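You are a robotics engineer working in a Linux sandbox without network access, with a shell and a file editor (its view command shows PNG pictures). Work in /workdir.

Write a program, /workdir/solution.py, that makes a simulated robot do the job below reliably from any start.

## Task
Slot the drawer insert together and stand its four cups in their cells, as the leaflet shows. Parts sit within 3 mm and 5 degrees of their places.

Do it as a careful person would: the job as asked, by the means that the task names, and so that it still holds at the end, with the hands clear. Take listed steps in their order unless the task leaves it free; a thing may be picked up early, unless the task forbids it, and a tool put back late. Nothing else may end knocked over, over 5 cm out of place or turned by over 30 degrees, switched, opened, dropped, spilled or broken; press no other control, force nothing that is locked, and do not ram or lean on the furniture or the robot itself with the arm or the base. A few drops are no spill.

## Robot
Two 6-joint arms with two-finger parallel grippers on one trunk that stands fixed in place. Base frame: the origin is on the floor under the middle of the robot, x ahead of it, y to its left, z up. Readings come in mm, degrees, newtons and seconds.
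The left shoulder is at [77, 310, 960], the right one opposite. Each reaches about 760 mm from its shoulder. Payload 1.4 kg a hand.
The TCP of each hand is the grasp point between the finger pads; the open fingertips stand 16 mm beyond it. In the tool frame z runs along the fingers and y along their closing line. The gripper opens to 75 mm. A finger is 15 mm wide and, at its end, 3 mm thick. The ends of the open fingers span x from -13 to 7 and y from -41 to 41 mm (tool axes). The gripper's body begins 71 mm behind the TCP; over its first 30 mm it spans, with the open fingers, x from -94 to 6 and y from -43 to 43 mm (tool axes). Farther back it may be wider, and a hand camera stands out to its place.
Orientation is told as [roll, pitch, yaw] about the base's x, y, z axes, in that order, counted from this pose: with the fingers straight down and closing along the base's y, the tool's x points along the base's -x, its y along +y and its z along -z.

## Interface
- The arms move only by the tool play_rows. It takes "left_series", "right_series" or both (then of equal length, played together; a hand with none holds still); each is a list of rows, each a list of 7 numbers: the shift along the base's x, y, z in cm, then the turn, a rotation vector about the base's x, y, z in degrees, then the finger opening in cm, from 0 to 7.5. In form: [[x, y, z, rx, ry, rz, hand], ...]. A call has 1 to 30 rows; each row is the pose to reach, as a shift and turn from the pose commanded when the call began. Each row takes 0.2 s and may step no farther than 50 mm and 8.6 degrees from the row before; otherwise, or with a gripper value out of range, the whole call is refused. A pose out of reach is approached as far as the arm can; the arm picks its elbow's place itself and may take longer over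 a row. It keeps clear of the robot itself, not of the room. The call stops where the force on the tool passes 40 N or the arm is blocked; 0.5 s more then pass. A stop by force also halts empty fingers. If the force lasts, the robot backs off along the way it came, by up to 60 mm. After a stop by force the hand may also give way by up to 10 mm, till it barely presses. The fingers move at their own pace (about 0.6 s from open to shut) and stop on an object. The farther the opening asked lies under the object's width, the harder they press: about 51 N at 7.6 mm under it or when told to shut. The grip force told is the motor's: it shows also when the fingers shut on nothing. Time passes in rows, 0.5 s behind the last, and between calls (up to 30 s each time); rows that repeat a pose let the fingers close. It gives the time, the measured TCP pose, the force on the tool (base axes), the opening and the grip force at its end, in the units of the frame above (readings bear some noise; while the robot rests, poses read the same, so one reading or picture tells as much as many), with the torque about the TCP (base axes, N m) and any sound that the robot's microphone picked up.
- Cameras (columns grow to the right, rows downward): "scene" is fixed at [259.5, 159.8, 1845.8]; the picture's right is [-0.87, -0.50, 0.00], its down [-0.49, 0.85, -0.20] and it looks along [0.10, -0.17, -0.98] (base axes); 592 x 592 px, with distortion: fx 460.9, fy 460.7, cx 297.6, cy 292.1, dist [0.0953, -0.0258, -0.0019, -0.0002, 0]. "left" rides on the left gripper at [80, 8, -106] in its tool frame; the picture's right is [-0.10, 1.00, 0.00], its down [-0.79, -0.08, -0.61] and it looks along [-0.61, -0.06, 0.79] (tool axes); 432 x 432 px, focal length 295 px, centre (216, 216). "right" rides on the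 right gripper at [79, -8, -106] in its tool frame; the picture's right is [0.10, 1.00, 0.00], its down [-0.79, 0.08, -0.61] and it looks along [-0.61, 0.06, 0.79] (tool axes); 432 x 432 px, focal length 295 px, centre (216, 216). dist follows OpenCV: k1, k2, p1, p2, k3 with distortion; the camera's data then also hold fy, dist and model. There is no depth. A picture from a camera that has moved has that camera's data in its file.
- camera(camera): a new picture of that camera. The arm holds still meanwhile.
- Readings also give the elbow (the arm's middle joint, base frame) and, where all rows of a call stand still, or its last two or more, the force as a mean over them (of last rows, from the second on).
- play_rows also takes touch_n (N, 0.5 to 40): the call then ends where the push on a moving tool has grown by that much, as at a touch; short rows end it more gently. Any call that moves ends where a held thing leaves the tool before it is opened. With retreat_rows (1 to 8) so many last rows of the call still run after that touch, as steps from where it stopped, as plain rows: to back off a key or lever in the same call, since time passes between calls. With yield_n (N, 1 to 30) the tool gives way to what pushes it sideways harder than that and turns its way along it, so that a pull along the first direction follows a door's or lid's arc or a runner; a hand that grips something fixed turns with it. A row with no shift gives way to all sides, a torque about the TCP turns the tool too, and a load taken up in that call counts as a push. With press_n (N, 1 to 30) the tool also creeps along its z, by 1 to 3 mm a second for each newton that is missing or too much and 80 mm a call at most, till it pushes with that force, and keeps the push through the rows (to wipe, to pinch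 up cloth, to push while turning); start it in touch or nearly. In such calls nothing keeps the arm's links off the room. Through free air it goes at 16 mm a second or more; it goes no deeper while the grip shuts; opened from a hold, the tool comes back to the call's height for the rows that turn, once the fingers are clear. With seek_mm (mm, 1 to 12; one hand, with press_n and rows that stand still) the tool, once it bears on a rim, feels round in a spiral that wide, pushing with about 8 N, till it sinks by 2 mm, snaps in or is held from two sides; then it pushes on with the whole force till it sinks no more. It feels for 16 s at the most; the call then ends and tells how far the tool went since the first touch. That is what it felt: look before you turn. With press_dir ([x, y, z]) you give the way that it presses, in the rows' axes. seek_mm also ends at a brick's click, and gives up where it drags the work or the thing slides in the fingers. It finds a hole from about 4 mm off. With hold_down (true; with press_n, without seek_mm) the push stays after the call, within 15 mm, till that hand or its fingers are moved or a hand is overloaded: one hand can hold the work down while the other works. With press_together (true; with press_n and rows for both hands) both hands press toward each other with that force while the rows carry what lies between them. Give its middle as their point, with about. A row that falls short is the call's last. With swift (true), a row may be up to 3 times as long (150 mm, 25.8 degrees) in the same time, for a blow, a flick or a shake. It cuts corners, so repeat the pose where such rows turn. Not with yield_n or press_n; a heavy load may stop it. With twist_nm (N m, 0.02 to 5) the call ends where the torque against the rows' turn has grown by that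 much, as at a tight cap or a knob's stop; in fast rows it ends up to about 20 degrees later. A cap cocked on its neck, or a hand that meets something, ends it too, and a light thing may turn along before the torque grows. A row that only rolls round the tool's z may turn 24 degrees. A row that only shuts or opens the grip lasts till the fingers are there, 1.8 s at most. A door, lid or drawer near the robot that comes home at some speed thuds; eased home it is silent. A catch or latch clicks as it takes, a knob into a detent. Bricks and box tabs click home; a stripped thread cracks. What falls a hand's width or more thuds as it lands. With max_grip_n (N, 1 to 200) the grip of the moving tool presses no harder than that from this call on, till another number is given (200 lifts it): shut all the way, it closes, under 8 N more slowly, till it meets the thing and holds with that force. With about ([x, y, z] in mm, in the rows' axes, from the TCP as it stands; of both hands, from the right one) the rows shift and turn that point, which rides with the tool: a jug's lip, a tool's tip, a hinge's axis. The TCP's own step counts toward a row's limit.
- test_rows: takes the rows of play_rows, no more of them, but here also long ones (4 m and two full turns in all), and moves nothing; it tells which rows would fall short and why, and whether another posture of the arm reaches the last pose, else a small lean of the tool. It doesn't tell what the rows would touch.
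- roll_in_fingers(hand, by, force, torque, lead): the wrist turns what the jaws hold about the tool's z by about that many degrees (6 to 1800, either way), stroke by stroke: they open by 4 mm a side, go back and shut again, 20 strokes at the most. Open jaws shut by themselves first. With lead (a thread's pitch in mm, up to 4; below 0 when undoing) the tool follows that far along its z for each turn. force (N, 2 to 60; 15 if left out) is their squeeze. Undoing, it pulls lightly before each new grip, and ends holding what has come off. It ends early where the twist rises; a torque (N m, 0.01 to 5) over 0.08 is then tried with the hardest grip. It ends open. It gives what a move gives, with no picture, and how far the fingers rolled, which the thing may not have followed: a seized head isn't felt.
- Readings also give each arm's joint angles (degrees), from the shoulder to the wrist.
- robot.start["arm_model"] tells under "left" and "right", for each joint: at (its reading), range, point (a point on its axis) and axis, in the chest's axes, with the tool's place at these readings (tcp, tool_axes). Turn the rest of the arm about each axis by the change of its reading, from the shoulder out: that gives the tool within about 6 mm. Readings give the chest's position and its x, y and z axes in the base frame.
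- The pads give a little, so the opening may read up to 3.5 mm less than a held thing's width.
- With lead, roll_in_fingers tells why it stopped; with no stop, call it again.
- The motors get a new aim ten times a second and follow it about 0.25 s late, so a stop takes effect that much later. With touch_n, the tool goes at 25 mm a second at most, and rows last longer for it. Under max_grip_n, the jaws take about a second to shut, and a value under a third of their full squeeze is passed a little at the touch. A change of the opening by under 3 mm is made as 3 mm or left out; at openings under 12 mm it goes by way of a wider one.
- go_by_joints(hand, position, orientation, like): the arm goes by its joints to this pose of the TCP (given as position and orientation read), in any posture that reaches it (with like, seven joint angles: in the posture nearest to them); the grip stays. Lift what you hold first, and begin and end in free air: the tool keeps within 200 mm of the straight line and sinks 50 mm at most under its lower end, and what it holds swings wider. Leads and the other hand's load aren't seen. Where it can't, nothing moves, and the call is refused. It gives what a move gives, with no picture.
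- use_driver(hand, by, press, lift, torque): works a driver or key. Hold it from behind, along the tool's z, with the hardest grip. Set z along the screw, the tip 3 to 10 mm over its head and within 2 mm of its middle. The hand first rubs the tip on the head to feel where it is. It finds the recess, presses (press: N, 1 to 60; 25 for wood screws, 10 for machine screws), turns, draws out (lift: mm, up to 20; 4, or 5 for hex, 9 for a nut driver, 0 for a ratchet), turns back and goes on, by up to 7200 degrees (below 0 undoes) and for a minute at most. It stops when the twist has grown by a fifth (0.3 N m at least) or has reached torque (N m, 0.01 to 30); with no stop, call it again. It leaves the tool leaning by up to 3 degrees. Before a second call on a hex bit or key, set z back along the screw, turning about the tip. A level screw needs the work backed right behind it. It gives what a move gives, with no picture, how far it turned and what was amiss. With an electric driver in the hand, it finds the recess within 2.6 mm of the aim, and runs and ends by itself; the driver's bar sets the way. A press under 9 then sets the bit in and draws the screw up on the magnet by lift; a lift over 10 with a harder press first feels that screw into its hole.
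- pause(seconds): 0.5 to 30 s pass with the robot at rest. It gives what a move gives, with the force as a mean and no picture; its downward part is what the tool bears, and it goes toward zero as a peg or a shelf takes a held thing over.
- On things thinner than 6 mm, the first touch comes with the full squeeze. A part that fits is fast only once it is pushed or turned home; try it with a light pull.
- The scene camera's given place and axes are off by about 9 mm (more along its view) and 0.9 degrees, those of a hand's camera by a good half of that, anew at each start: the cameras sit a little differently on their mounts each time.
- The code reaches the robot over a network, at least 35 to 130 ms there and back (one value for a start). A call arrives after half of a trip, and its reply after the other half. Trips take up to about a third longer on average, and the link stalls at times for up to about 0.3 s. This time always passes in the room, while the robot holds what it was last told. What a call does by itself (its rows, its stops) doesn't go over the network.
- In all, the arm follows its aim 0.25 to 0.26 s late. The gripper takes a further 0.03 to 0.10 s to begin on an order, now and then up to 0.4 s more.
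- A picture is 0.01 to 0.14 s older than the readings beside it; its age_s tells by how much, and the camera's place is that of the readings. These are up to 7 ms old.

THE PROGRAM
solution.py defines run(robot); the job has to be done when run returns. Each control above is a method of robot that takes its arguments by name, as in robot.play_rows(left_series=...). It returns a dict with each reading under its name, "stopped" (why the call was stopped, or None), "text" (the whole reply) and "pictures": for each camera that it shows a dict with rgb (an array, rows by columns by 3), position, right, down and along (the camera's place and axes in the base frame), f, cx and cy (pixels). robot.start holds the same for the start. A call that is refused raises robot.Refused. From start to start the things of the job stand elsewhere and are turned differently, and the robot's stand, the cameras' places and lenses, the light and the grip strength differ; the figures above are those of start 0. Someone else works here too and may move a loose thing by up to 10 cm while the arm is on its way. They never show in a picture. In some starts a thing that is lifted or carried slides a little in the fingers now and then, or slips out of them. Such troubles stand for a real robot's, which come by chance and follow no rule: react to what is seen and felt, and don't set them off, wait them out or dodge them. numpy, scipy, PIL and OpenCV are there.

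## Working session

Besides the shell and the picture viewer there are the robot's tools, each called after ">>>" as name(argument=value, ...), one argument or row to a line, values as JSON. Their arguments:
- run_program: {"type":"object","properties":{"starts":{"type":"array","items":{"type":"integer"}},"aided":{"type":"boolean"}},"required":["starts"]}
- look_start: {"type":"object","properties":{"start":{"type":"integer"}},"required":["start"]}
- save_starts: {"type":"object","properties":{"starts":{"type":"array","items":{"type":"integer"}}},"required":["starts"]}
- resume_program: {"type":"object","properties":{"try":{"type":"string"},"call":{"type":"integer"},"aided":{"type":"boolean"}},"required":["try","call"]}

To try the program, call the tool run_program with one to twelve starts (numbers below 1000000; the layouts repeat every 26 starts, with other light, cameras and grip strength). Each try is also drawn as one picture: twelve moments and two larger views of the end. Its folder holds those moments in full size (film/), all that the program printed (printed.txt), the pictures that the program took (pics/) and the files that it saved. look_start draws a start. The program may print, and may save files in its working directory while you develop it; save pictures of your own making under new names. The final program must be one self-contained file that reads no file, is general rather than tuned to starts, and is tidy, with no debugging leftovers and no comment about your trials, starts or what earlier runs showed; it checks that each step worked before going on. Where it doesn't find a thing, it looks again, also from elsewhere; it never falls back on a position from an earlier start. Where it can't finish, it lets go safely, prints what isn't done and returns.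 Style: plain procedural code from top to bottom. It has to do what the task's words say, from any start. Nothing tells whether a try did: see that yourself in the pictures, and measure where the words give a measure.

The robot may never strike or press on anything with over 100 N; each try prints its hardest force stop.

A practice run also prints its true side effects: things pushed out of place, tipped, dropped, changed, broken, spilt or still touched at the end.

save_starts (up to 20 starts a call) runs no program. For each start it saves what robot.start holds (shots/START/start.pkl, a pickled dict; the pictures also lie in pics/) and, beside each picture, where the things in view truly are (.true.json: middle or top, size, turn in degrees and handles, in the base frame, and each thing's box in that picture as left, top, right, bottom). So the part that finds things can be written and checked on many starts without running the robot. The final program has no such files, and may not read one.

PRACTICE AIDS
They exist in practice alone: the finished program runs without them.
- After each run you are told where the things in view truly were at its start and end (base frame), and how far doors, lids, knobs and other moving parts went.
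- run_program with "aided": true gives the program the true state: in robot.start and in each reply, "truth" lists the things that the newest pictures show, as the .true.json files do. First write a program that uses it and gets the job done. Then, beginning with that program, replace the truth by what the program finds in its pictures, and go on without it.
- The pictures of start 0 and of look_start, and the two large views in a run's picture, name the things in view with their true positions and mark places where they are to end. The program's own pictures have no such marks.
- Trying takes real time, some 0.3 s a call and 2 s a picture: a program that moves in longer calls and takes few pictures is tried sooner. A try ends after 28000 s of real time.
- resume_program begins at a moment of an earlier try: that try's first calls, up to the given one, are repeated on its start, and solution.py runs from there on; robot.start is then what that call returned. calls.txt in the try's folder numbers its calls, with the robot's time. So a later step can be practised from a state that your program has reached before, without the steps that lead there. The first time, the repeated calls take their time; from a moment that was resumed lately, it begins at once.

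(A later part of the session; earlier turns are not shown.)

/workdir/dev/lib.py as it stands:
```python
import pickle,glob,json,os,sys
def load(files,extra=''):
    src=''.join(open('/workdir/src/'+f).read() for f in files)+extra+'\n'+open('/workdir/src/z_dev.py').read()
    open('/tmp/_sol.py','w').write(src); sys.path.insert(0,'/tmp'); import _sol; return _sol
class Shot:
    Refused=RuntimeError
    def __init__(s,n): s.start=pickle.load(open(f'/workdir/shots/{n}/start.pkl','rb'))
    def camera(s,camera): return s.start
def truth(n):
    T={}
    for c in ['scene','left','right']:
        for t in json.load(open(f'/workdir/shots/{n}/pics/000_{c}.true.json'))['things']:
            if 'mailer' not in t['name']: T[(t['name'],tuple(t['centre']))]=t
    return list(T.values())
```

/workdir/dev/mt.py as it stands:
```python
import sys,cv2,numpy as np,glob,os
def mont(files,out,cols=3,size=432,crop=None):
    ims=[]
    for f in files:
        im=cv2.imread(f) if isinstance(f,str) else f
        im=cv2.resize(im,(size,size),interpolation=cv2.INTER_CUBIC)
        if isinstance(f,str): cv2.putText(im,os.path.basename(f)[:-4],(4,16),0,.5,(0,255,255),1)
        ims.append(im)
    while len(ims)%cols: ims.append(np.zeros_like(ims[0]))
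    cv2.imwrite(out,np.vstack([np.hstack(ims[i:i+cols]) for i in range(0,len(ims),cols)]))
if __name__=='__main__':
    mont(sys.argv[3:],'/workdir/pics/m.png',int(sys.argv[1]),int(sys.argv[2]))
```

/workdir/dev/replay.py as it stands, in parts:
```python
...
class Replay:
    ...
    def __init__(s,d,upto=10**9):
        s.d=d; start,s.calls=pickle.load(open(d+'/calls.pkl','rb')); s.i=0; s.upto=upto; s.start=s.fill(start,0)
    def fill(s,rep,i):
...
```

>>> run_program(
  starts=[0],
)

```text
start 0: the program ran to its end; ended at 321 s after 228 calls; force stops 0; side effects: none; picture: runs/008_start0/film.png
truly, at the start (base frame, mm): insert frame middle [520.0, 0.0, 768.0], turned -91.0 degrees; short divider middle [525.0, 279.0, 765.0], turned 0.0 degrees; short divider middle [525.0, 211.0, 765.0], turned 0.0 degrees; long divider middle [525.0, 313.0, 765.0], turned 0.0 degrees; long divider middle [525.0, 245.0, 765.0], turned 0.0 degrees; long divider middle [525.0, 177.0, 765.0], turned 0.0 degrees; walnut rest bar middle [525.0, -160.0, 757.0], turned 0.0 degrees; teal insert cup middle [720.0, -299.0, 773.0], turned -161.0 degrees; white insert cup middle [365.0, -224.0, 773.0], turned 28.0 degrees; white insert cup middle [454.0, -305.0, 773.0], turned -87.0 degrees; teal insert cup middle [371.0, -310.0, 773.0], turned -159.0 degrees; brown mailer left front ear middle [397.0, -478.0, 741.0], turned to -0.0 degrees (shut 90.0, open 0.0); brown mailer front wall middle [396.0, -600.0, 741.0], turned to 0.0 degrees (shut 90.0, open 0.0); brown mailer left outer wall middle [490.0, -469.0, 741.0], turned to 0.0 degrees (shut 90.0, open 0.0); brown mailer left wall top middle [490.0, -433.0, 741.0], turned to 0.0 degrees (shut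 90.0, open 0.0); brown mailer left inner wall middle [490.0, -398.0, 741.0], turned to 0.0 degrees (shut 90.0, open 0.0)
truly, at the end (base frame, mm): insert frame middle [433.0, 0.0, 768.0], turned -91.0 degrees; short divider middle [448.0, -1.0, 771.0], turned -91.0 degrees; short divider middle [511.0, -2.0, 771.0], turned -91.0 degrees; long divider middle [434.0, 60.0, 771.0], turned -1.0 degrees; long divider middle [433.0, 0.0, 771.0], turned -1.0 degrees; long divider middle [432.0, -61.0, 771.0], turned -1.0 degrees; walnut rest bar middle [525.0, -160.0, 757.0], turned 0.0 degrees; teal insert cup middle [720.0, -299.0, 773.0], turned -161.0 degrees; white insert cup middle [365.0, -224.0, 773.0], turned 28.0 degrees; teal insert cup middle [371.0, -310.0, 773.0], turned -159.0 degrees; brown mailer left inner wall middle [490.0, -398.0, 741.0], turned to 0.0 degrees (shut 90.0, open 0.0); brown mailer left wall top middle [490.0, -433.0, 741.0], turned to 0.0 degrees (shut 90.0, open 0.0); brown mailer left front ear middle [397.0, -478.0, 741.0], turned to -0.0 degrees (shut 90.0, open 0.0); brown mailer left outer wall middle [490.0, -469.0, 741.0], turned to 0.0 degrees (shut 90.0, open 0.0)
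truly, parts that move: brown mailer left front ear turns from 90 (shut) to 0 (open) degrees: -0 at the start, -0 to -0 on the way, -0 at the end; brown mailer front wall turns from 90 (shut) to 0 (open) degrees: 0 at the start, 0 to 0 on the way, 0 at the end; brown mailer left outer wall turns from 90 (shut) to 0 (open) degrees: 0 at the start, 0 to 0 on the way, 0 at the end; brown mailer left wall top turns from 90 (shut) to 0 (open) degrees: 0 at the start, 0 to 0 on the way, 0 at the end; brown mailer left inner wall turns from 90 (shut) to 0 (open) degrees: 0 at the start, 0 to 0 on the way, 0 at the end; brown mailer left back ear turns from 90 (shut) to 0 (open) degrees: 0 at the start, 0 to 0 on the way, 0 at the end
```

```bash
cd /workdir; cat $(ls -d runs/* | tail -1)/log.txt | sed "s/\['frame', /[F, /; s/'//g" | cut -c1-190 | head -150
```

```text
[1 0s]   fit left [left fingers] OK n 69 share 0.82 |u| 3.0
[2 0s]   fit right [right fingers] OK n 62 share 0.73 |u| 2.1
[3 0s]   fit scene [frame] OK n 165 share 0.87 |u| 1.0
[3 0s]   fit scene [long 1, short 1, long 2, short 2, long 3] OK n 323 share 0.83 |u| 0.8
[5 6s]   fit left [long 1, short 1, long 2, short 2, long 3] OK n 314 share 0.83 |u| 3.5
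[6 6s]   fit right [frame] OK n 149 share 0.84 |u| 1.9
[8 10s]   fit right [frame] OK n 42 share 0.87 |u| 2.1
[10 12s]   fit right [frame] OK n 46 share 0.76 |u| 1.1
[20 33s]   fit right [frame] OK n 43 share 0.66 |u| 1.1
[20 33s] ===== short 1
[20 33s] observer [381.29 -35.64 965.62] [ 40.88  16.47  90.51  47.75 -10.02  17.11] 404.77 worker [-26.91  56.47  65.09  42.6  -25.22  61.67] 465.34
[23 40s]   fit left [long 1, short 1, long 2, short 2, long 3] OK n 256 share 0.81 |u| 2.3
[25 42s]   fit left [long 1, short 1, long 2, short 2, long 3] OK n 237 share 0.79 |u| 2.1
[32 54s] gap 5.20
[32 54s] grip error [-0.78  0.57 -0.28 -0.13 -0.29 -0.  ]
[34 57s]   fit left [short 1] OK n 15 share 0.72 |u| 1.7
[34 57s] in hand [-0.78  0.39 -1.14  0.61  0.23  0.11]
[36 62s]   fit left [F, short 1] OK n 95 share 0.83 |u| 2.6
[37 62s]   fit right [F, short 1] OK n 128 share 0.80 |u| 1.6
[37 62s]     short 1 vs seat [-9.29 -0.99 93.88 -0.74  1.99  0.16] sd [0.33 0.29 0.49 0.2  0.23 0.15] F [-11.7   5.7  -2.7]
[41 68s]     short 1 vs seat [-1.94 -1.51 62.43 -0.31  3.18 -0.04] sd [2.25 1.81 1.44 0.36 0.36 0.4 ] F [-10.2   5.3  -2.3]
[42 68s]   fit right [F, short 1] OK n 110 share 0.80 |u| 1.2
[43 68s]   fit left [F, short 1] OK n 88 share 0.83 |u| 1.3
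[43 68s]     short 1 vs seat [-3.68 -1.46 61.64 -0.38  3.54  0.14] sd [0.26 0.23 0.43 0.15 0.18 0.13] F [-10.2   5.3  -2.3]
[47 74s]     short 1 vs seat [-2.05 -2.79 58.31 -0.53  3.19 -0.16] sd [0.84 1.04 1.18 0.28 0.27 0.21] F [ 0.  -0.4  1.4]
[48 74s]   fit right [F, short 1] OK n 106 share 0.79 |u| 0.7
[49 74s]   fit left [F, short 1] OK n 88 share 0.85 |u| 1.3
[49 74s]     short 1 vs seat [-2.18 -3.47 58.01 -0.62  3.32 -0.21] sd [0.22 0.2  0.34 0.13 0.15 0.11] F [ 0.  -0.4  1.4]
[50 76s]   to -1.30 49.39 3
[50 76s]     short 1 vs seat [-1.4  -0.15 50.99 -0.14  3.03 -0.02] sd [1.38 1.24 1.07 0.24 0.2  0.23] F [-2.3  1.5  1.9]
[51 76s]   fit right [F, short 1] OK n 111 share 0.76 |u| 0.9
[51 76s]     short 1 vs seat [-0.79 -0.1  50.92 -0.09  3.02 -0.12] sd [0.28 0.5  0.41 0.2  0.19 0.18] F [-2.3  1.5  1.9]
[52 78s]   to 3 49.39 3
[52 78s]     short 1 vs seat [ 0.93 -1.24 48.63 -0.17  3.11 -0.18] sd [1.42 1.18 0.87 0.24 0.22 0.27] F [-9.6  5.2 -0.8]
[53 78s]   fit right [F, short 1] OK n 111 share 0.73 |u| 1.3
[53 78s]     short 1 vs seat [-0.64 -0.13 48.45 -0.11  2.99 -0.  ] sd [0.26 0.49 0.39 0.22 0.2  0.21] F [-9.6  5.2 -0.8]
[54 80s]   to 2 40 0
[54 80s]     short 1 vs seat [ 1.02  0.62 38.49  0.38  0.94 -0.2 ] sd [2.   1.61 1.17 0.32 0.32 0.36] F [10.1 -5.2 -1.5]
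[55 80s]   fit right [F, short 1] OK n 127 share 0.81 |u| 1.4
[55 80s]     short 1 vs seat [ 0.64  0.27 37.19  0.45  1.02 -0.17] sd [0.31 0.56 0.5  0.26 0.23 0.24] F [10.1 -5.2 -1.5]
[56 82s]   to 0 28 0
[56 82s]     short 1 vs seat [ 0.62  0.3  30.24  0.36  0.24 -0.28] sd [1.62 1.41 1.05 0.32 0.31 0.33] F [-0.4 -0.2  1.7]
[57 82s]   fit right [F, short 1] OK n 124 share 0.81 |u| 1.2
[57 82s]     short 1 vs seat [ 0.79  1.45 31.19  0.63  0.16 -0.23] sd [0.29 0.53 0.48 0.25 0.25 0.25] F [-0.4 -0.2  1.7]
[58 84s]   to 0 15 0
[58 84s]     short 1 vs seat [ 0.11  0.22 16.84  0.08 -0.06  0.  ] sd [1.32 1.29 1.11 0.31 0.31 0.31] F [-2.1  0.   2.7]
[59 84s]   fit right [F, short 1] OK n 125 share 0.82 |u| 1.1
[59 84s]     short 1 vs seat [ 0.47  1.02 17.67  0.3   0.04 -0.  ] sd [0.33 0.55 0.53 0.26 0.28 0.26] F [-2.1  0.   2.7]
[60 87s]   to 0 -3 0
[60 87s]     short 1 vs seat [ 0.97  0.42 -0.69  0.15 -0.01 -0.06] sd [0.75 1.11 1.12 0.31 0.32 0.28] F [ 0.  -0.6  2. ]
[61 87s]   fit right [F, short 1] OK n 108 share 0.73 |u| 1.2
[61 87s]     short 1 vs seat [ 1.35  1.01 -0.42  0.29 -0.09 -0.09] sd [0.4  0.63 0.63 0.28 0.32 0.29] F [ 0.  -0.6  2. ]
[65 94s]   fit right [F, short 1] OK n 133 share 0.75 |u| 0.8
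[65 94s]     short 1 vs seat [ 1.27  0.66 -1.12  0.2  -0.08  0.02] sd [0.29 0.43 0.52 0.44 0.22 0.18] F [ 0.4  0.2 -1.8]
[65 94s] ===== short 2
[65 94s] observer [316.15 -35.96 965.62] [ 47.67   7.37 101.34  47.81 -13.09  23.79] 372.75 worker [-30.73  43.36  90.09  28.24 -24.72  57.19] 405.96
[68 102s]   fit left [long 1, long 2, short 2, long 3] OK n 205 share 0.79 |u| 1.6
[70 104s]   fit left [long 1, long 2, short 2, long 3] OK n 204 share 0.78 |u| 2.0
[74 112s] gap 5.20
[74 112s] grip error [ 0.27  0.53 -0.39 -0.01  0.04 -0.04]
[76 115s]   fit left [short 2] OK n 15 share 0.73 |u| 1.6
[76 115s] in hand [ 0.94  0.26 -0.82  0.61 -0.18  0.06]
[78 120s]   fit left [F, short 2, short 1] OK n 143 share 0.82 |u| 1.6
[79 120s]   fit right [F, short 2, short 1] OK n 121 share 0.75 |u| 4.0
[79 120s]     short 2 vs seat [-8.82  0.85 89.74 -0.39  2.62  0.38] sd [0.29 0.34 0.38 0.18 0.19 0.16] F [-6.8  4.6 -1. ]
[80 123s]     short 2 vs seat [-0.81  0.37 62.91 -0.07  2.89  0.12] sd [1.81 1.66 1.22 0.33 0.31 0.36] F [0.2 1.  1.5]
[81 123s]   fit right [F, short 2, short 1] OK n 141 share 0.83 |u| 0.8
[82 123s]   fit left [F, short 2, short 1] OK n 130 share 0.81 |u| 1.9
[82 123s]     short 2 vs seat [-1.29  0.46 62.95 -0.1   3.08  0.22] sd [0.23 0.25 0.29 0.16 0.15 0.14] F [0.2 1.  1.5]
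[86 128s]     short 2 vs seat [-0.84  0.11 62.84 -0.04  2.97  0.02] sd [0.82 1.03 1.04 0.27 0.22 0.24] F [-7.4  3.9  0. ]
[87 128s]   fit right [F, short 2, short 1] OK n 137 share 0.80 |u| 1.9
[88 128s]   fit left [F, short 2, short 1] OK n 131 share 0.82 |u| 1.0
[88 128s]     short 2 vs seat [-1.15 -0.06 62.73 -0.09  3.1   0.03] sd [0.2  0.22 0.26 0.14 0.13 0.12] F [-7.4  3.9  0. ]
[89 131s]   to -1.30 49.39 3
[89 131s]     short 2 vs seat [-0.89 -0.34 49.9  -0.02  3.04  0.06] sd [0.71 0.97 1.02 0.25 0.2  0.18] F [0.1 1.  1.9]
[90 131s]   fit right [F, short 2, short 1] OK n 138 share 0.75 |u| 0.8
[90 131s]     short 2 vs seat [-0.79 -0.2  49.83  0.03  3.25  0.02] sd [0.3  0.47 0.41 0.21 0.2  0.19] F [0.1 1.  1.9]
[91 132s]   to 3 49.39 3
[91 132s]     short 2 vs seat [ 1.04 -0.02 49.3   0.06  3.21 -0.15] sd [0.95 0.99 0.89 0.24 0.21 0.23] F [-6.3  5.7 -0.6]
[92 132s]   fit right [F, short 2, short 1] OK n 143 share 0.75 |u| 0.7
[92 132s]     short 2 vs seat [ 0.95 -0.19 49.09  0.08  3.35 -0.17] sd [0.31 0.48 0.41 0.23 0.21 0.2 ] F [-6.3  5.7 -0.6]
[93 135s]   to 2 40 0
[93 135s]     short 2 vs seat [ 0.83  0.58 38.46  0.36  0.7  -0.08] sd [1.79 1.63 1.07 0.33 0.32 0.37] F [ 7.5 -5.  -2. ]
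[94 135s]   fit right [F, short 2, short 1] OK n 173 share 0.80 |u| 1.1
[94 135s]     short 2 vs seat [ 1.26 -0.38 37.62  0.44  0.76 -0.11] sd [0.36 0.59 0.53 0.27 0.23 0.24] F [ 7.5 -5.  -2. ]
[95 137s]   to 0 28 0
[95 137s]     short 2 vs seat [ 0.08 -0.82 29.   -0.06  0.22 -0.13] sd [1.48 1.45 1.06 0.32 0.3  0.33] F [-0.6 -0.6  2.4]
[96 137s]   fit right [F, short 2, short 1] OK n 174 share 0.81 |u| 1.3
[96 137s]     short 2 vs seat [-0.33  0.85 29.69  0.25  0.12 -0.04] sd [0.3  0.52 0.48 0.25 0.24 0.24] F [-0.6 -0.6  2.4]
[97 139s]   to 0 15 0
[97 139s]     short 2 vs seat [-0.41  0.04 15.1   0.09  0.05  0.01] sd [0.74 1.07 1.04 0.31 0.28 0.27] F [-0.2 -0.8  2.3]
[98 139s]   fit right [F, short 2, short 1] OK n 173 share 0.80 |u| 1.0
[98 139s]     short 2 vs seat [-0.13  0.93 15.66  0.29  0.07 -0.02] sd [0.35 0.54 0.54 0.25 0.27 0.26] F [-0.2 -0.8  2.3]
[99 141s]   to 0 -3 0
[99 141s]     short 2 vs seat [ 0.54  0.35 -1.21  0.26 -0.17 -0.09] sd [0.82 1.12 1.07 0.31 0.32 0.29] F [0.2 0.1 3. ]
[100 141s]   fit right [F, short 2, short 1] OK n 150 share 0.76 |u| 0.5
[100 141s]     short 2 vs seat [ 0.6   0.67 -0.81  0.31 -0.27 -0.09] sd [0.48 0.71 0.67 0.31 0.33 0.3 ] F [0.2 0.1 3. ]
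[104 149s]   fit right [F, short 1, short 2] OK n 200 share 0.76 |u| 2.7
[104 149s]     short 2 vs seat [ 0.52  0.26 -1.25 -0.43 -0.28 -0.12] sd [0.32 0.43 0.49 0.44 0.22 0.18] F [-0.5 -1.4 -3.2]
[104 149s] ===== long 1
[104 149s] observer [ 383.69 -214.17  938.97] [  3.34   6.31 110.24  51.48  36.6  -67.93] 343.93 worker [-51.37  46.73  84.11  27.17  21.11 -46.69] 422.03
[107 159s]   fit left [long 1, long 2, long 3] OK n 137 share 0.81 |u| 1.4
[109 161s]   fit left [long 1, long 2, long 3] OK n 127 share 0.79 |u| 2.1
[113 169s] gap 5.20
[113 169s] grip error [ 0.36  0.38  0.16 -0.04 -0.02  0.04]
[115 172s]   fit left [long 1] BAD n 11 share 0.75 |u| 1.5
[115 172s] in hand [ 0.23  0.    0.3  -0.    0.02  0.  ]
[117 176s]   fit left [F, long 1, short 1, short 2] OK n 155 share 0.77 |u| 2.4
[118 176s]   fit right [F, long 1, short 1, short 2] OK n 211 share 0.73 |u| 1.5
[118 176s]     long 1 vs seat [-0.15  1.57 92.53  0.93 -0.09  0.08] sd [0.28 0.23 0.22 0.22 0.13 0.13] F [-5.2  8.5 -3. ]
[122 182s]     long 1 vs seat [ 1.97 -1.28 64.92 -0.39 -3.13 -0.09] sd [1.79 1.87 1.32 0.39 0.33 0.37] F [ 1.1 -0.8 -2.7]
[123 182s]   fit right [F, long 1, short 1, short 2] OK n 199 share 0.76 |u| 1.8
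[124 182s]   fit left [F, long 1, short 1, short 2] OK n 150 share 0.81 |u| 1.4
[124 182s]     long 1 vs seat [ 1.06 -0.86 62.81 -0.23 -2.98 -0.07] sd [0.23 0.18 0.17 0.18 0.1  0.11] F [ 1.1 -0.8 -2.7]
[128 188s]     long 1 vs seat [ 1.48  0.03 63.87 -0.04 -2.99  0.01] sd [1.28 1.36 0.96 0.28 0.22 0.25] F [-5.   7.1 -1.5]
[129 188s]   fit right [F, long 1, short 1, short 2] OK n 197 share 0.76 |u| 1.6
[130 188s]   fit left [F, long 1, short 1, short 2] OK n 151 share 0.80 |u| 1.6
[130 188s]     long 1 vs seat [ 1.91 -0.45 65.48 -0.03 -3.2  -0.07] sd [0.21 0.16 0.15 0.16 0.08 0.1 ] F [-5.   7.1 -1.5]
[131 190s]   to 1.30 50.44 -3
[131 190s]     long 1 vs seat [ 0.52 -0.28 50.08 -0.12 -3.09 -0.11] sd [1.02 1.11 1.08 0.26 0.2  0.2 ] F [-0.6 -0.1  2.4]
[132 190s]   fit right [F, long 1, short 1, short 2] OK n 203 share 0.76 |u| 1.1
[132 190s]     long 1 vs seat [ 1.04 -0.24 51.01 -0.15 -3.12 -0.08] sd [0.23 0.47 0.27 0.22 0.12 0.17] F [-0.6 -0.1  2.4]
[133 192s]   to -3 50.44 -3
[133 192s]     long 1 vs seat [-1.48  0.19 50.77 -0.11 -3.03  0.25] sd [1.23 1.31 0.86 0.27 0.19 0.29] F [ 6.2 -7.8 -2.1]
[134 192s]   fit right [F, long 1, short 1, short 2] OK n 209 share 0.76 |u| 2.0
[134 192s]     long 1 vs seat [-1.41  0.66 49.31  0.01 -3.04  0.29] sd [0.27 0.55 0.31 0.24 0.13 0.21] F [ 6.2 -7.8 -2.1]
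[135 195s]   to -2 40 0
[135 195s]     long 1 vs seat [-1.52 -1.15 41.92  0.45 -0.87 -0.26] sd [1.64 1.71 1.09 0.32 0.27 0.35] F [-5.5  6.8 -0.3]
[136 195s]   fit right [F, long 1, short 1, short 2] OK n 206 share 0.76 |u| 1.0
[136 195s]     long 1 vs seat [-0.97 -1.   42.74  0.5  -0.94 -0.21] sd [0.24 0.53 0.32 0.27 0.14 0.23] F [-5.5  6.8 -0.3]
[137 197s]   to 0 28 0
[137 197s]     long 1 vs seat [-1.46 -0.85 28.91  0.05 -0.15 -0.1 ] sd [1.43 1.52 1.05 0.32 0.26 0.31] F [-0.9  0.2  2.2]
[138 197s]   fit right [F, long 1, short 1, short 2] OK n 207 share 0.75 |u| 0.7
[138 197s]     long 1 vs seat [-1.31 -0.72 29.4   0.09 -0.15 -0.07] sd [0.31 0.6  0.36 0.27 0.16 0.24] F [-0.9  0.2  2.2]
[139 199s]   to 0 15 0
[139 199s]     long 1 vs seat [-1.3  -0.9  16.15  0.14 -0.08 -0.18] sd [0.78 0.96 1.03 0.31 0.23 0.26] F [ 0.  -0.5  2.1]
[140 199s]   fit right [F, long 1, short 1, short 2] OK n 205 share 0.74 |u| 1.0
[140 199s]     long 1 vs seat [-1.63 -0.74 16.41  0.18 -0.2  -0.2 ] sd [0.38 0.67 0.43 0.28 0.18 0.26] F [ 0.  -0.5  2.1]
[141 202s]   to 0 -3 0
[141 202s]     long 1 vs seat [-1.54 -0.81 -0.24  0.18 -0.07 -0.21] sd [0.84 1.02 1.05 0.32 0.25 0.28] F [-1.5 -0.7  4.9]
[142 202s]   fit right [F, long 1, short 1, short 2] OK n 197 share 0.78 |u| 0.7
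[142 202s]     long 1 vs seat [-1.6  -0.79  0.18  0.2  -0.16 -0.23] sd [0.51 0.93 0.58 0.32 0.2  0.29] F [-1.5 -0.7  4.9]
[146 209s]   fit right [F, short 1, short 2, long 1] OK n 251 share 0.79 |u| 1.5
[146 209s]     long 1 vs seat [ 0.4  -3.21  1.45 -0.36 -0.22 -0.27] sd [0.39 0.48 0.4  0.47 0.15 0.19] F [ 1.2 -1.5 -2.4]
[146 209s] ===== long 2
[146 209s] observer [ 383.17 -153.27  938.97] [ 13.86   5.94 111.6   42.39  33.28 -55.51] 339.36 worker [-45.96  37.98 100.09  18.33  18.46 -41.35] 376.62
[149 216s]   fit left [long 2, long 3] OK n 94 share 0.78 |u| 1.5
[151 218s]   fit left [long 2, long 3] OK n 88 share 0.74 |u| 1.4
[155 226s] gap 5.20
[155 226s] grip error [-0.09 -0.38 -0.13 -0.06 -0.1  -0.03]
```

```bash
cd /workdir; cat runs/008_start0/log.txt | grep -v " fit " | cut -c1-170 | tail -52; cd dev; python3 replay.py 8; R=/workdir/pics/r; python3 mt.py 3 600 $R/034_* $R/049_* $R/048_* $R/130_* $R/142_* $R/146_*
```

```text
[165 238s]     long 2 vs seat [-0.53 -0.56 61.6   0.23 -2.85 -0.05] sd [0.21 0.19 0.18 0.16 0.1  0.12] F [ 0.2 -0.2 -3.4]
[168 242s]     long 2 vs seat [ 0.94 -0.11 62.65 -0.06 -3.05 -0.02] sd [1.13 1.27 0.97 0.25 0.21 0.24] F [-4.7  4.6 -0.5]
[170 242s]     long 2 vs seat [ 1.31 -0.37 63.84 -0.12 -3.13 -0.05] sd [0.18 0.16 0.16 0.14 0.08 0.1 ] F [-4.7  4.6 -0.5]
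[171 245s]   to 1.30 50.44 -3
[171 245s]     long 2 vs seat [ 1.21 -0.13 51.18  0.18 -2.87 -0.06] sd [0.79 0.8  0.97 0.22 0.19 0.14] F [-0.2 -1.1  2.6]
[172 245s]     long 2 vs seat [ 1.56 -0.45 52.09  0.1  -2.9  -0.06] sd [0.23 0.38 0.25 0.2  0.12 0.16] F [-0.2 -1.1  2.6]
[173 246s]   to -3 50.44 -3
[173 246s]     long 2 vs seat [-0.93 -0.29 50.6  -0.01 -2.82  0.32] sd [1.17 1.36 0.77 0.25 0.18 0.3 ] F [ 5.4 -5.4 -1.4]
[174 246s]     long 2 vs seat [-0.85  0.59 49.47  0.1  -2.76  0.38] sd [0.27 0.52 0.3  0.23 0.13 0.21] F [ 5.4 -5.4 -1.4]
[175 249s]   to -2 40 0
[175 249s]     long 2 vs seat [-0.98 -0.8  42.21  0.33 -0.53 -0.16] sd [1.46 1.68 1.02 0.31 0.27 0.35] F [-5.4  5.4  0.2]
[176 249s]     long 2 vs seat [-0.94 -1.04 43.05  0.37 -0.63 -0.19] sd [0.25 0.53 0.3  0.27 0.14 0.23] F [-5.4  5.4  0.2]
[177 251s]   to 0 28 0
[177 251s]     long 2 vs seat [-0.28 -0.31 28.78  0.08 -0.1  -0.02] sd [1.3  1.5  1.   0.31 0.26 0.31] F [-1.  -0.2  2.2]
[178 251s]     long 2 vs seat [-0.14 -0.71 29.41  0.01 -0.13 -0.04] sd [0.32 0.62 0.35 0.28 0.15 0.24] F [-1.  -0.2  2.2]
[179 254s]   to 0 15 0
[179 254s]     long 2 vs seat [-0.46 -0.68 16.3  -0.03 -0.03 -0.08] sd [0.87 0.96 0.98 0.31 0.24 0.26] F [-1.1 -1.5  1.8]
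[180 254s]     long 2 vs seat [-0.23 -0.68 16.76 -0.01 -0.08 -0.09] sd [0.36 0.65 0.41 0.28 0.17 0.25] F [-1.1 -1.5  1.8]
[181 256s]   to 0 -3 0
[181 256s]     long 2 vs seat [-0.41 -0.73 -0.23  0.02  0.09 -0.13] sd [0.9  0.99 1.   0.32 0.25 0.27] F [-0.9 -0.6  4.8]
[182 256s]     long 2 vs seat [ 0.06 -0.9   0.35  0.02  0.01 -0.1 ] sd [0.48 0.85 0.51 0.32 0.19 0.29] F [-0.9 -0.6  4.8]
[186 264s]     long 2 vs seat [ 1.84 -1.43  0.47 -0.2   0.03 -0.03] sd [0.48 0.48 0.39 0.47 0.15 0.19] F [ 2.  -2.5 -2.1]
[186 264s] ===== long 3
[186 264s] observer [383.08 -92.61 938.96] [ 24.01   9.02 108.81  36.53  29.13 -44.81] 348.71 worker [-39.46  30.85 113.12  10.5   16.25 -34.97] 334.14
[196 282s] gap 5.20
[196 282s] grip error [-0.09 -0.11  0.51  0.1  -0.16 -0.04]
[198 285s] in hand [-0.43 -0.    0.31 -0.    0.16 -0.  ]
[201 288s]     long 3 vs seat [-0.29  3.75 92.54  0.59  0.25  0.27] sd [0.24 0.2  0.21 0.21 0.13 0.13] F [ 0.1 -0.2  2.7]
[205 295s]     long 3 vs seat [ 1.79  0.04 64.08  0.06 -3.21 -0.04] sd [1.51 1.83 1.21 0.37 0.32 0.37] F [-0.4  1.1 -3.6]
[207 295s]     long 3 vs seat [ 1.76 -0.05 62.61  0.2  -3.13  0.03] sd [0.22 0.15 0.17 0.16 0.09 0.11] F [-0.4  1.1 -3.6]
[210 300s]     long 3 vs seat [ 1.09  0.89 63.43  0.1  -2.86  0.09] sd [1.14 1.38 0.78 0.25 0.21 0.22] F [ 4.  -5.  -1.6]
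[212 300s]     long 3 vs seat [-0.06 -0.76 63.15  0.01 -2.77 -0.14] sd [0.19 0.13 0.15 0.14 0.08 0.09] F [ 4.  -5.  -1.6]
[213 302s]   to 1.30 50.44 -3
[213 302s]     long 3 vs seat [ 2.1  -0.38 51.52 -0.04 -3.23  0.05] sd [0.99 0.99 0.98 0.24 0.22 0.17] F [-0.3 -0.4  2.7]
[214 302s]     long 3 vs seat [ 2.77 -0.41 52.97 -0.17 -3.35  0.14] sd [0.27 0.44 0.27 0.21 0.12 0.16] F [-0.3 -0.4  2.7]
[215 304s]   to -3 50.44 -3
[215 304s]     long 3 vs seat [-0.78  0.13 51.85 -0.42 -3.48  0.31] sd [1.17 1.43 0.9  0.27 0.21 0.3 ] F [ 5.3 -4.  -1.2]
[216 304s]     long 3 vs seat [-0.71  0.29 51.07 -0.44 -3.43  0.45] sd [0.3  0.52 0.31 0.24 0.14 0.22] F [ 5.3 -4.  -1.2]
[217 306s]   to -2 40 0
[217 306s]     long 3 vs seat [-0.82 -0.9  42.58  0.   -0.94 -0.06] sd [1.33 1.66 0.98 0.31 0.27 0.35] F [-4.7  4.2 -0.3]
[218 306s]     long 3 vs seat [-0.65 -1.5  43.62 -0.05 -1.03 -0.15] sd [0.29 0.53 0.31 0.28 0.15 0.24] F [-4.7  4.2 -0.3]
[219 309s]   to 0 28 0
[219 309s]     long 3 vs seat [-0.81 -0.87 28.42  0.05 -0.34 -0.08] sd [1.13 1.33 0.95 0.31 0.26 0.31] F [-0.4 -0.6  2.4]
[220 309s]     long 3 vs seat [-0.79 -0.88 29.06  0.09 -0.44 -0.1 ] sd [0.28 0.59 0.38 0.27 0.16 0.24] F [-0.4 -0.6  2.4]
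[221 311s]   to 0 15 0
[221 311s]     long 3 vs seat [-0.73 -0.77 15.37  0.14 -0.36 -0.1 ] sd [0.92 0.89 0.95 0.31 0.25 0.26] F [-0.7 -0.8  2.8]
[222 311s]     long 3 vs seat [-0.48 -0.91 15.94  0.11 -0.33 -0.05] sd [0.33 0.6  0.41 0.27 0.17 0.25] F [-0.7 -0.8  2.8]
[223 313s]   to 0 -3 0
[223 313s]     long 3 vs seat [-0.91 -0.77  0.13 -0.03 -0.06 -0.07] sd [1.07 1.17 0.97 0.32 0.27 0.3 ] F [-0.5 -0.8  5.5]
[224 313s]     long 3 vs seat [-0.63 -0.95  0.62 -0.02 -0.07 -0.1 ] sd [0.35 0.93 0.57 0.32 0.2  0.29] F [-0.5 -0.8  5.5]
[228 321s]     long 3 vs seat [-0.18 -0.81  0.13 -0.25 -0.03 -0.08] sd [0.29 0.47 0.39 0.47 0.15 0.19] F [-0.2  0.  -3.1]
cpu 21
s/008_start0/solution.py", line 970, in call
    rep = getattr(s.r, name)(**kw); DEV["calls"].append((name, kw, s.slim(rep))); return rep
  File "/workdir/dev/replay.py", line 16, in call
    return s.fill(rep,s.i)
           ~~~~~~^^^^^^^^^
  File "/workdir/dev/replay.py", line 10, in fill
    rep=dict(rep); rep['pictures']={c:{**p,'rgb':cv2.imread(f'{s.d}/pics/{i:03d}_{c}.png')[...,::-1].copy()} for c,p in rep['pictures'].items()}; return rep
                                                 ~~~~~~~~~~~~~~~~~~~~~~~~~~~~~~~~~~~~~~~~~^^^^^^^^^^
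TypeError: 'NoneType' object is not subscriptable

4 fits[ WARN:0@1.457] global loadsave.cpp:275 findDecoder imread_('/workdir/runs/008_start0/pics/005_left.png'): can't open/read file: check file path/integrity
[ WARN:0@0.010] global loadsave.cpp:275 findDecoder imread_('/workdir/pics/r/034_*'): can't open/read file: check file path/integrity
Traceback (most recent call last):
  File "/workdir/dev/mt.py", line 12, in <module>
    mont(sys.argv[3:],'/workdir/pics/m.png',int(sys.argv[1]),int(sys.argv[2]))
    ~~~~^^^^^^^^^^^^^^^^^^^^^^^^^^^^^^^^^^^^^^^^^^^^^^^^^^^^^^^^^^^^^^^^^^^^^^
  File "/workdir/dev/mt.py", line 6, in mont
    im=cv2.resize(im,(size,size),interpolation=cv2.INTER_CUBIC)
cv2.error: OpenCV(4.12.0) /io/opencv/modules/imgproc/src/resize.cpp:4208: error: (-215:Assertion failed) !ssize.empty() in function 'resize'
```

View /workdir/pics/m.png

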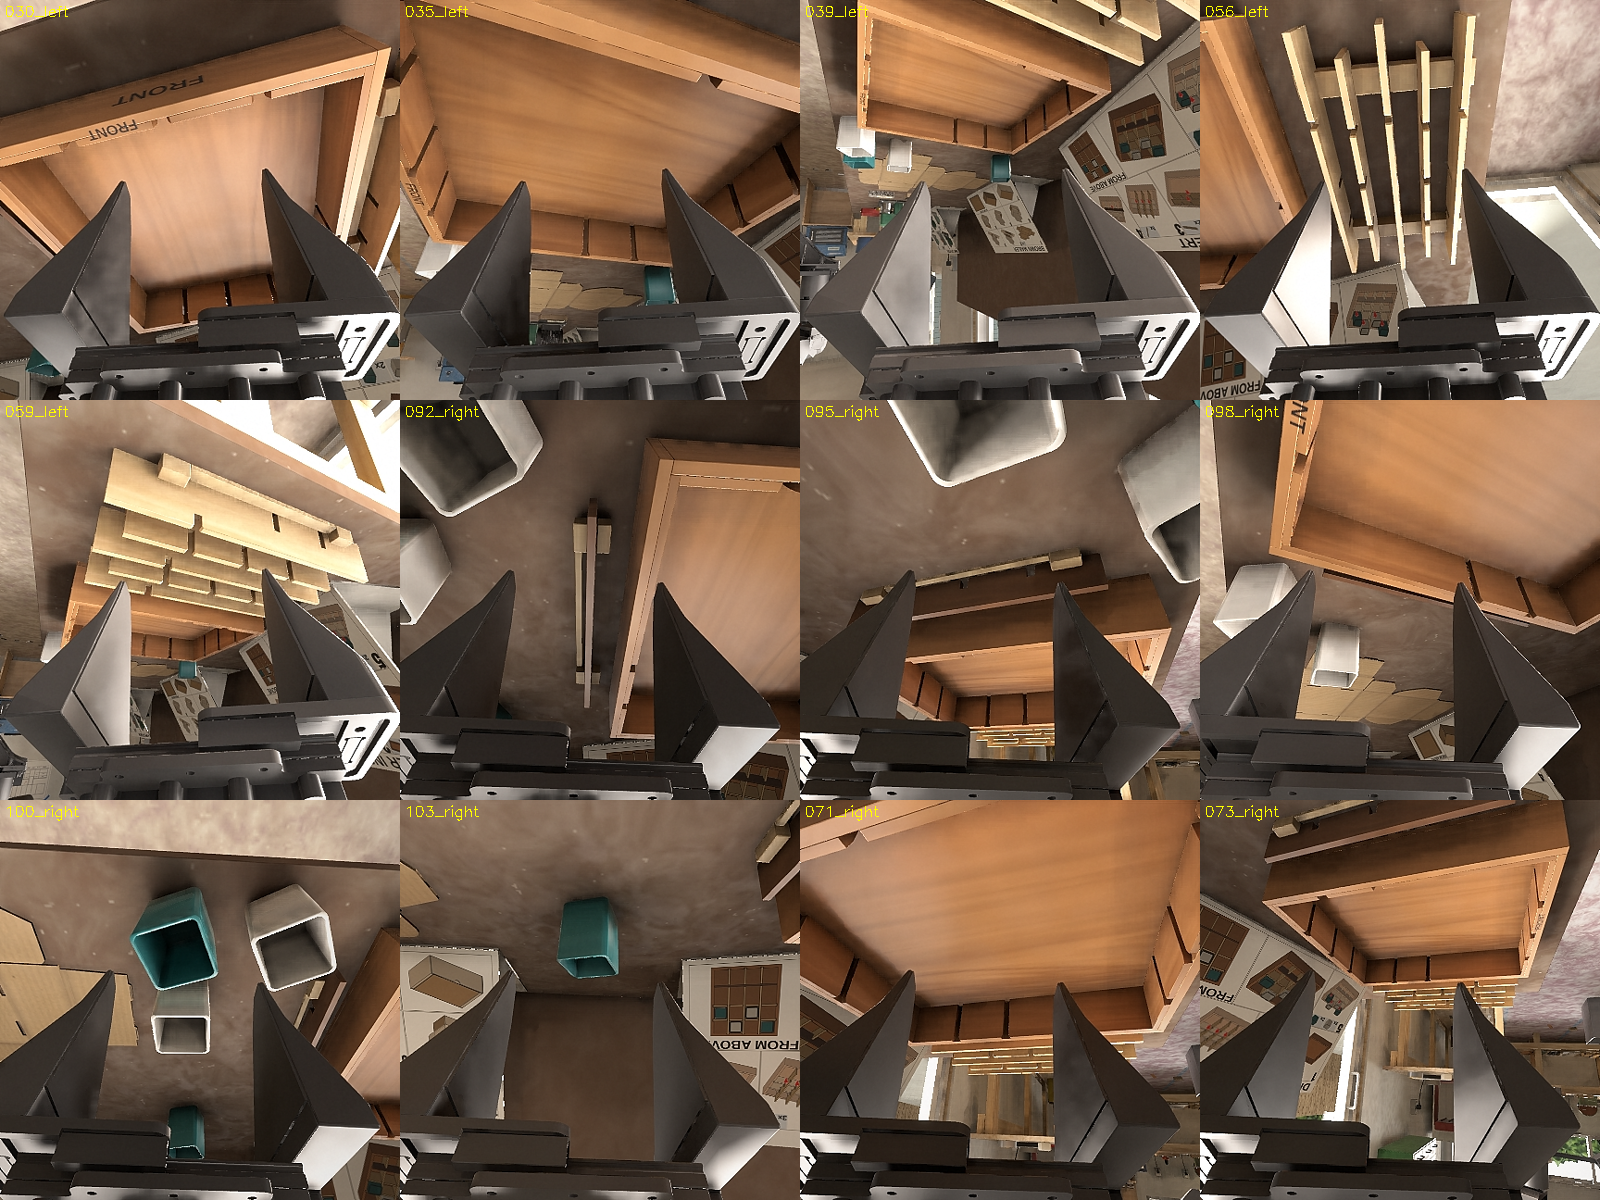

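```bash
cd /workdir; ls runs/008_start0/pics | grep png | head -12; ls runs/008_start0/pics | grep -c png; head -8 runs/008_start0/calls.txt; du -sh runs/008_start0; df -h /workdir | tail -1
```

```text
000_left.png
000_right.png
000_scene.png
001_left.png
002_right.png
003_scene.png
006_left.png
007_right.png
009_right.png
012_right.png
025_right.png
029_left.png
91
1 0.1 s camera
2 0.3 s camera
3 0.5 s camera
4 6.2 s play_rows
5 6.3 s camera
6 6.9 s camera
7 10.1 s play_rows
8 10.2 s camera
28M	runs/008_start0
/dev/vda        252G  1.7G   80G   3% /
```

```bash
cd /workdir/dev; python3 - <<'EOF'
s=open('replay.py').read()
s=s.replace("s.i=0; s.upto=upto;","s.i=0; s.upto=upto; s.files=dict(zip([i for i,c in enumerate(s.calls,1) if c[2]['pictures']],[f for f in sorted(glob.glob(d+'/pics/*.png'),key=lambda f:int(os.path.basename(f).split('_')[0])) if '/000_' not in f]));")
s=s.replace("cv2.imread(f'{s.d}/pics/{i:03d}_{c}.png')","cv2.imread(s.files[i] if i else f'{s.d}/pics/000_{c}.png')")
open('replay.py','w').write(s)
EOF
python3 replay.py 8; R=/workdir/pics/r; python3 mt.py 3 600 $R/034_* $R/049_* $R/048_* $R/130_* $R/142_* $R/146_*
```

```text
89 fits
```

View /workdir/pics/m.png

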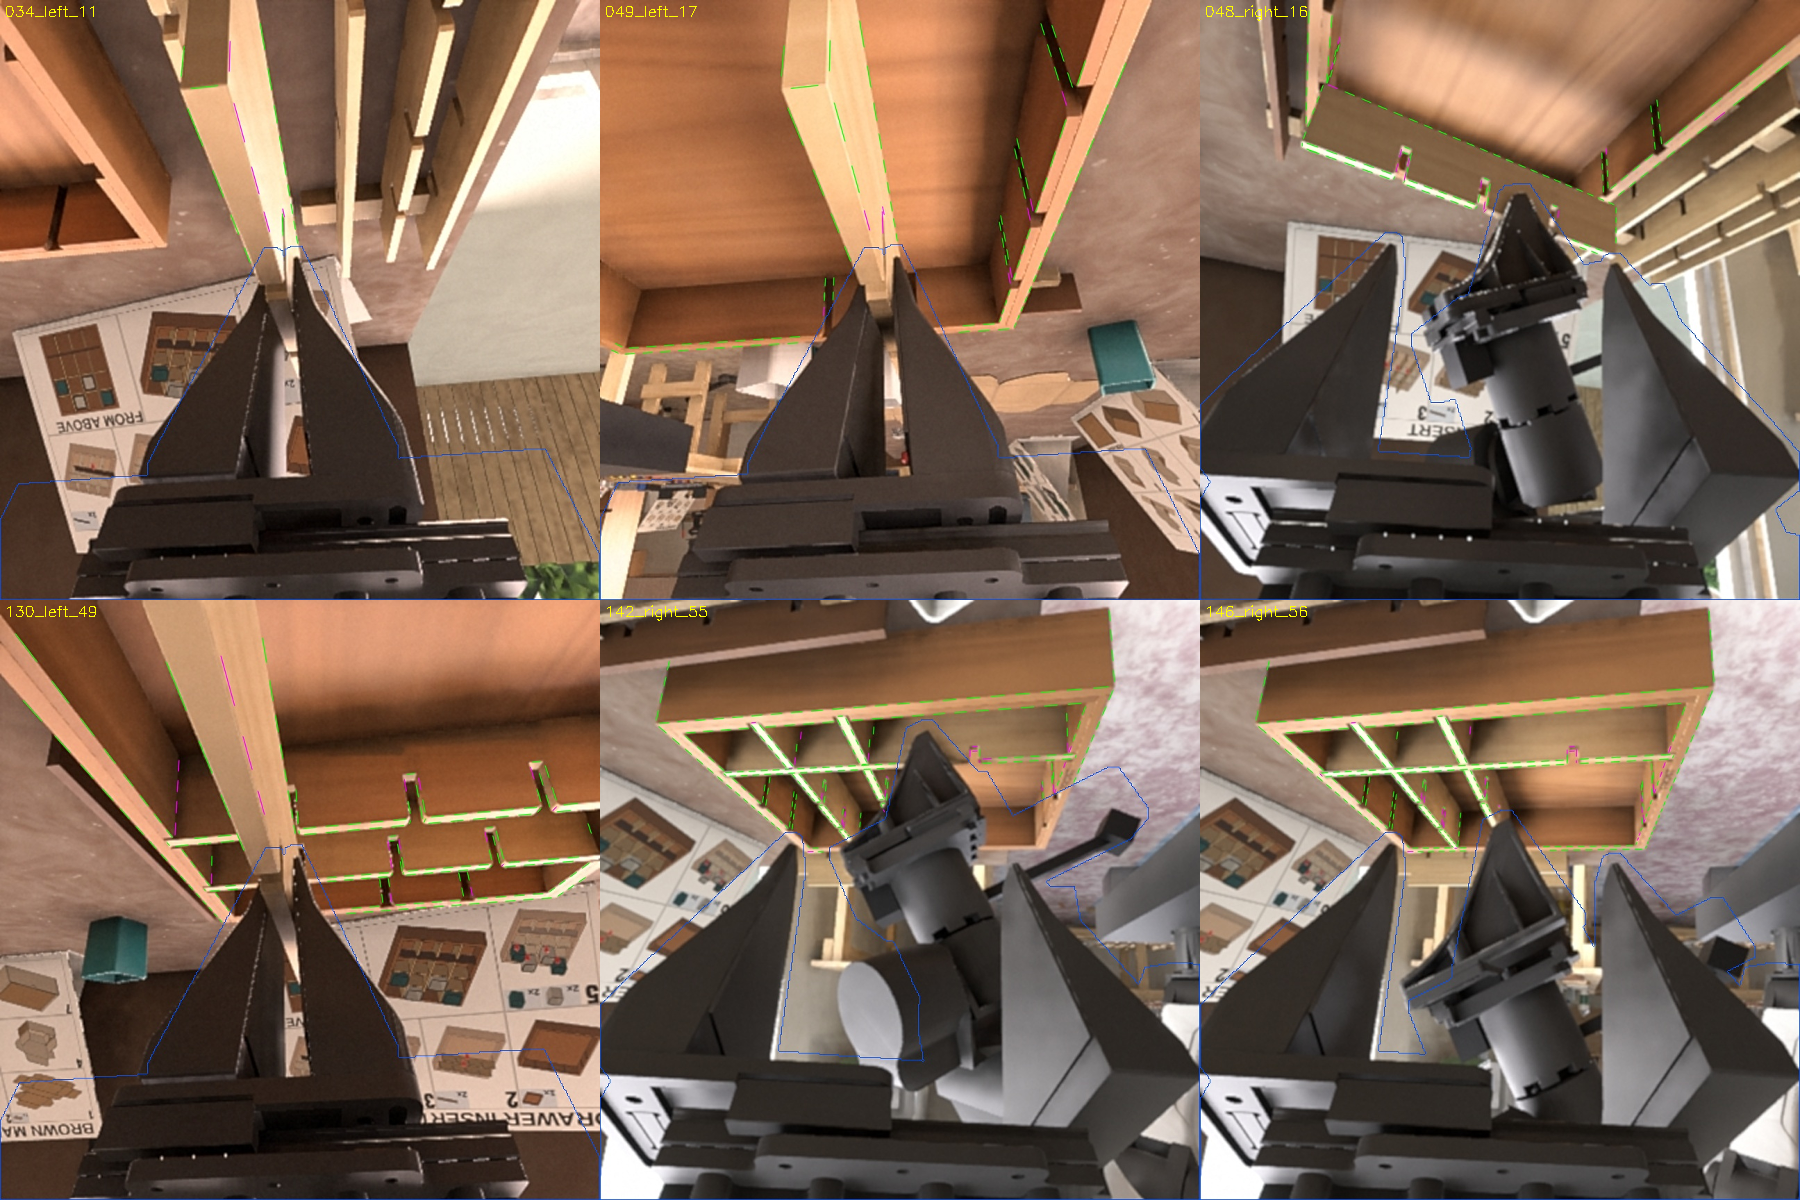

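```bash
cd /workdir/dev; for n in 29 38 4 18 32 37; do cp ../shots/$n/pics/000_scene.png /tmp/s$n.png; done; python3 mt.py 3 592 /tmp/s29.png /tmp/s38.png /tmp/s4.png /tmp/s18.png /tmp/s32.png /tmp/s37.png
python3 - <<'EOF'
import lib,numpy as np
for n in range(26):
    T=lib.truth(n); F=[t for t in T if 'frame' in t['name']][0]; y0=[t for t in T if 'bar' in t['name']][0]['centre'][1]+160
    s=f"{n:2d} y0 {y0:4.0f} F {F['centre'][0]:.0f} {F['centre'][1]-y0:3.0f} {F['yaw']+90:3.0f} |"
    for t in sorted([t for t in T if 'cup' in t['name']],key=lambda t:t['centre'][0]):
        x,y=t['centre'][:2]; r=np.hypot(x-60,y+300); az=np.degrees(np.arctan2(y+300,x-60))
        s+=f" {t['name'][0]} ({x:.0f},{y-y0:.0f}) r{r:.0f} d{(t['yaw']-az+45)%90-45:3.0f}"
    print(s)
EOF
```

```text
 0 y0    0 F 520   0  -1 | w (365,-224) r314 d 14 t (371,-310) r311 d 23 w (454,-305) r394 d  4 t (720,-299) r660 d 19
 1 y0   50 F 545  11  -1 | t (376,-326) r317 d 35 w (424,-226) r385 d-14 t (537,-305) r479 d -3 w (582,-215) r539 d 31
 2 y0 -100 F 504   5   6 | t (439,-306) r394 d 20 w (571,-222) r511 d -3 w (659,-235) r600 d 38 t (672,-319) r623 d -4
 3 y0 -100 F 499   3  -3 | w (354,-197) r294 d-15 t (410,-292) r362 d  9 w (517,-260) r461 d 12 t (689,-247) r631 d -9
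 4 y0    0 F 495  -7  -1 | w (388,-334) r330 d 24 w (416,-228) r363 d  7 t (592,-213) r539 d-13 t (644,-296) r584 d-41
 5 y0   50 F 508  15   3 | t (383,-262) r335 d 40 w (504,-280) r449 d-15 t (588,-246) r538 d  9 w (703,-228) r654 d -9
 6 y0    0 F 487  22  -1 | w (385,-282) r325 d 43 t (491,-262) r433 d-11 t (618,-288) r558 d-15 w (725,-274) r666 d 29
 7 y0  100 F 537  16   3 | t (370,-359) r313 d-12 w (436,-213) r420 d-15 t (607,-246) r568 d-17 w (774,-245) r731 d-24
 8 y0    0 F 510   4   1 | w (388,-226) r336 d-45 t (507,-224) r453 d-28 w (614,-325) r555 d  6 t (782,-263) r723 d-20
 9 y0  -50 F 496  20   0 | w (377,-353) r333 d-38 t (471,-216) r412 d 36 w (486,-312) r430 d 24 t (602,-282) r543 d 25
10 y0    0 F 526  17  -4 | w (408,-305) r348 d 11 t (453,-218) r401 d-16 w (579,-231) r524 d 24 t (753,-285) r693 d -3
11 y0  -50 F 539   0 177 | w (362,-192) r308 d-15 t (385,-293) r328 d -7 t (582,-248) r522 d -4 w (766,-238) r706 d-18
12 y0 -100 F 508   9  -3 | t (425,-246) r368 d  4 w (527,-221) r467 d 32 t (695,-204) r635 d 42 w (709,-318) r660 d-27
13 y0    0 F 564   3   1 | t (358,-278) r299 d -7 w (505,-262) r447 d -4 t (625,-246) r568 d  1 w (722,-318) r662 d-37
14 y0    0 F 542  14   2 | w (367,-270) r308 d 37 t (532,-265) r473 d-36 t (622,-235) r566 d-17 w (766,-219) r711 d-28
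15 y0    0 F 490   2   1 | w (524,-225) r470 d -2 t (599,-319) r539 d -6 t (699,-321) r639 d  3 w (709,-219) r654 d-20
16 y0    0 F 509  -4   0 | t (384,-320) r325 d 25 w (401,-217) r351 d-33 w (473,-299) r413 d 10 t (556,-244) r499 d  4
17 y0 -100 F 530  26  -1 | w (407,-223) r348 d  4 t (550,-239) r492 d  4 w (660,-215) r600 d-23 t (691,-302) r639 d 39
18 y0  -50 F 532   6  -6 | w (399,-216) r341 d 37 w (542,-234) r482 d  0 t (612,-339) r559 d  6 t (711,-186) r654 d-15
19 y0   50 F 554  10   0 | w (428,-287) r373 d 23 w (595,-329) r535 d -7 t (608,-243) r558 d-43 t (727,-203) r683 d 39
20 y0  100 F 546  10   4 | t (379,-363) r321 d 38 t (508,-228) r480 d  1 w (672,-333) r616 d-29 w (764,-172) r740 d-42
21 y0 -100 F 552   8  -3 | t (406,-283) r356 d 25 w (488,-236) r430 d  6 t (630,-218) r570 d-29 w (675,-338) r630 d-36
22 y0  -50 F 507  11   5 | t (371,-386) r339 d-11 w (420,-282) r361 d 23 w (533,-325) r479 d 34 t (780,-184) r723 d-27
23 y0    0 F 540  11   4 | t (366,-267) r308 d-43 t (474,-246) r418 d 13 w (577,-251) r519 d-24 w (703,-309) r643 d 15
24 y0  100 F 519   4  -2 | t (387,-334) r334 d-42 w (412,-231) r390 d-15 w (503,-237) r472 d-13 t (593,-261) r551 d  2
25 y0    0 F 552   7 184 | w (396,-213) r347 d-26 t (497,-250) r440 d -6 t (649,-336) r590 d-20 w (691,-205) r638 d  4
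```

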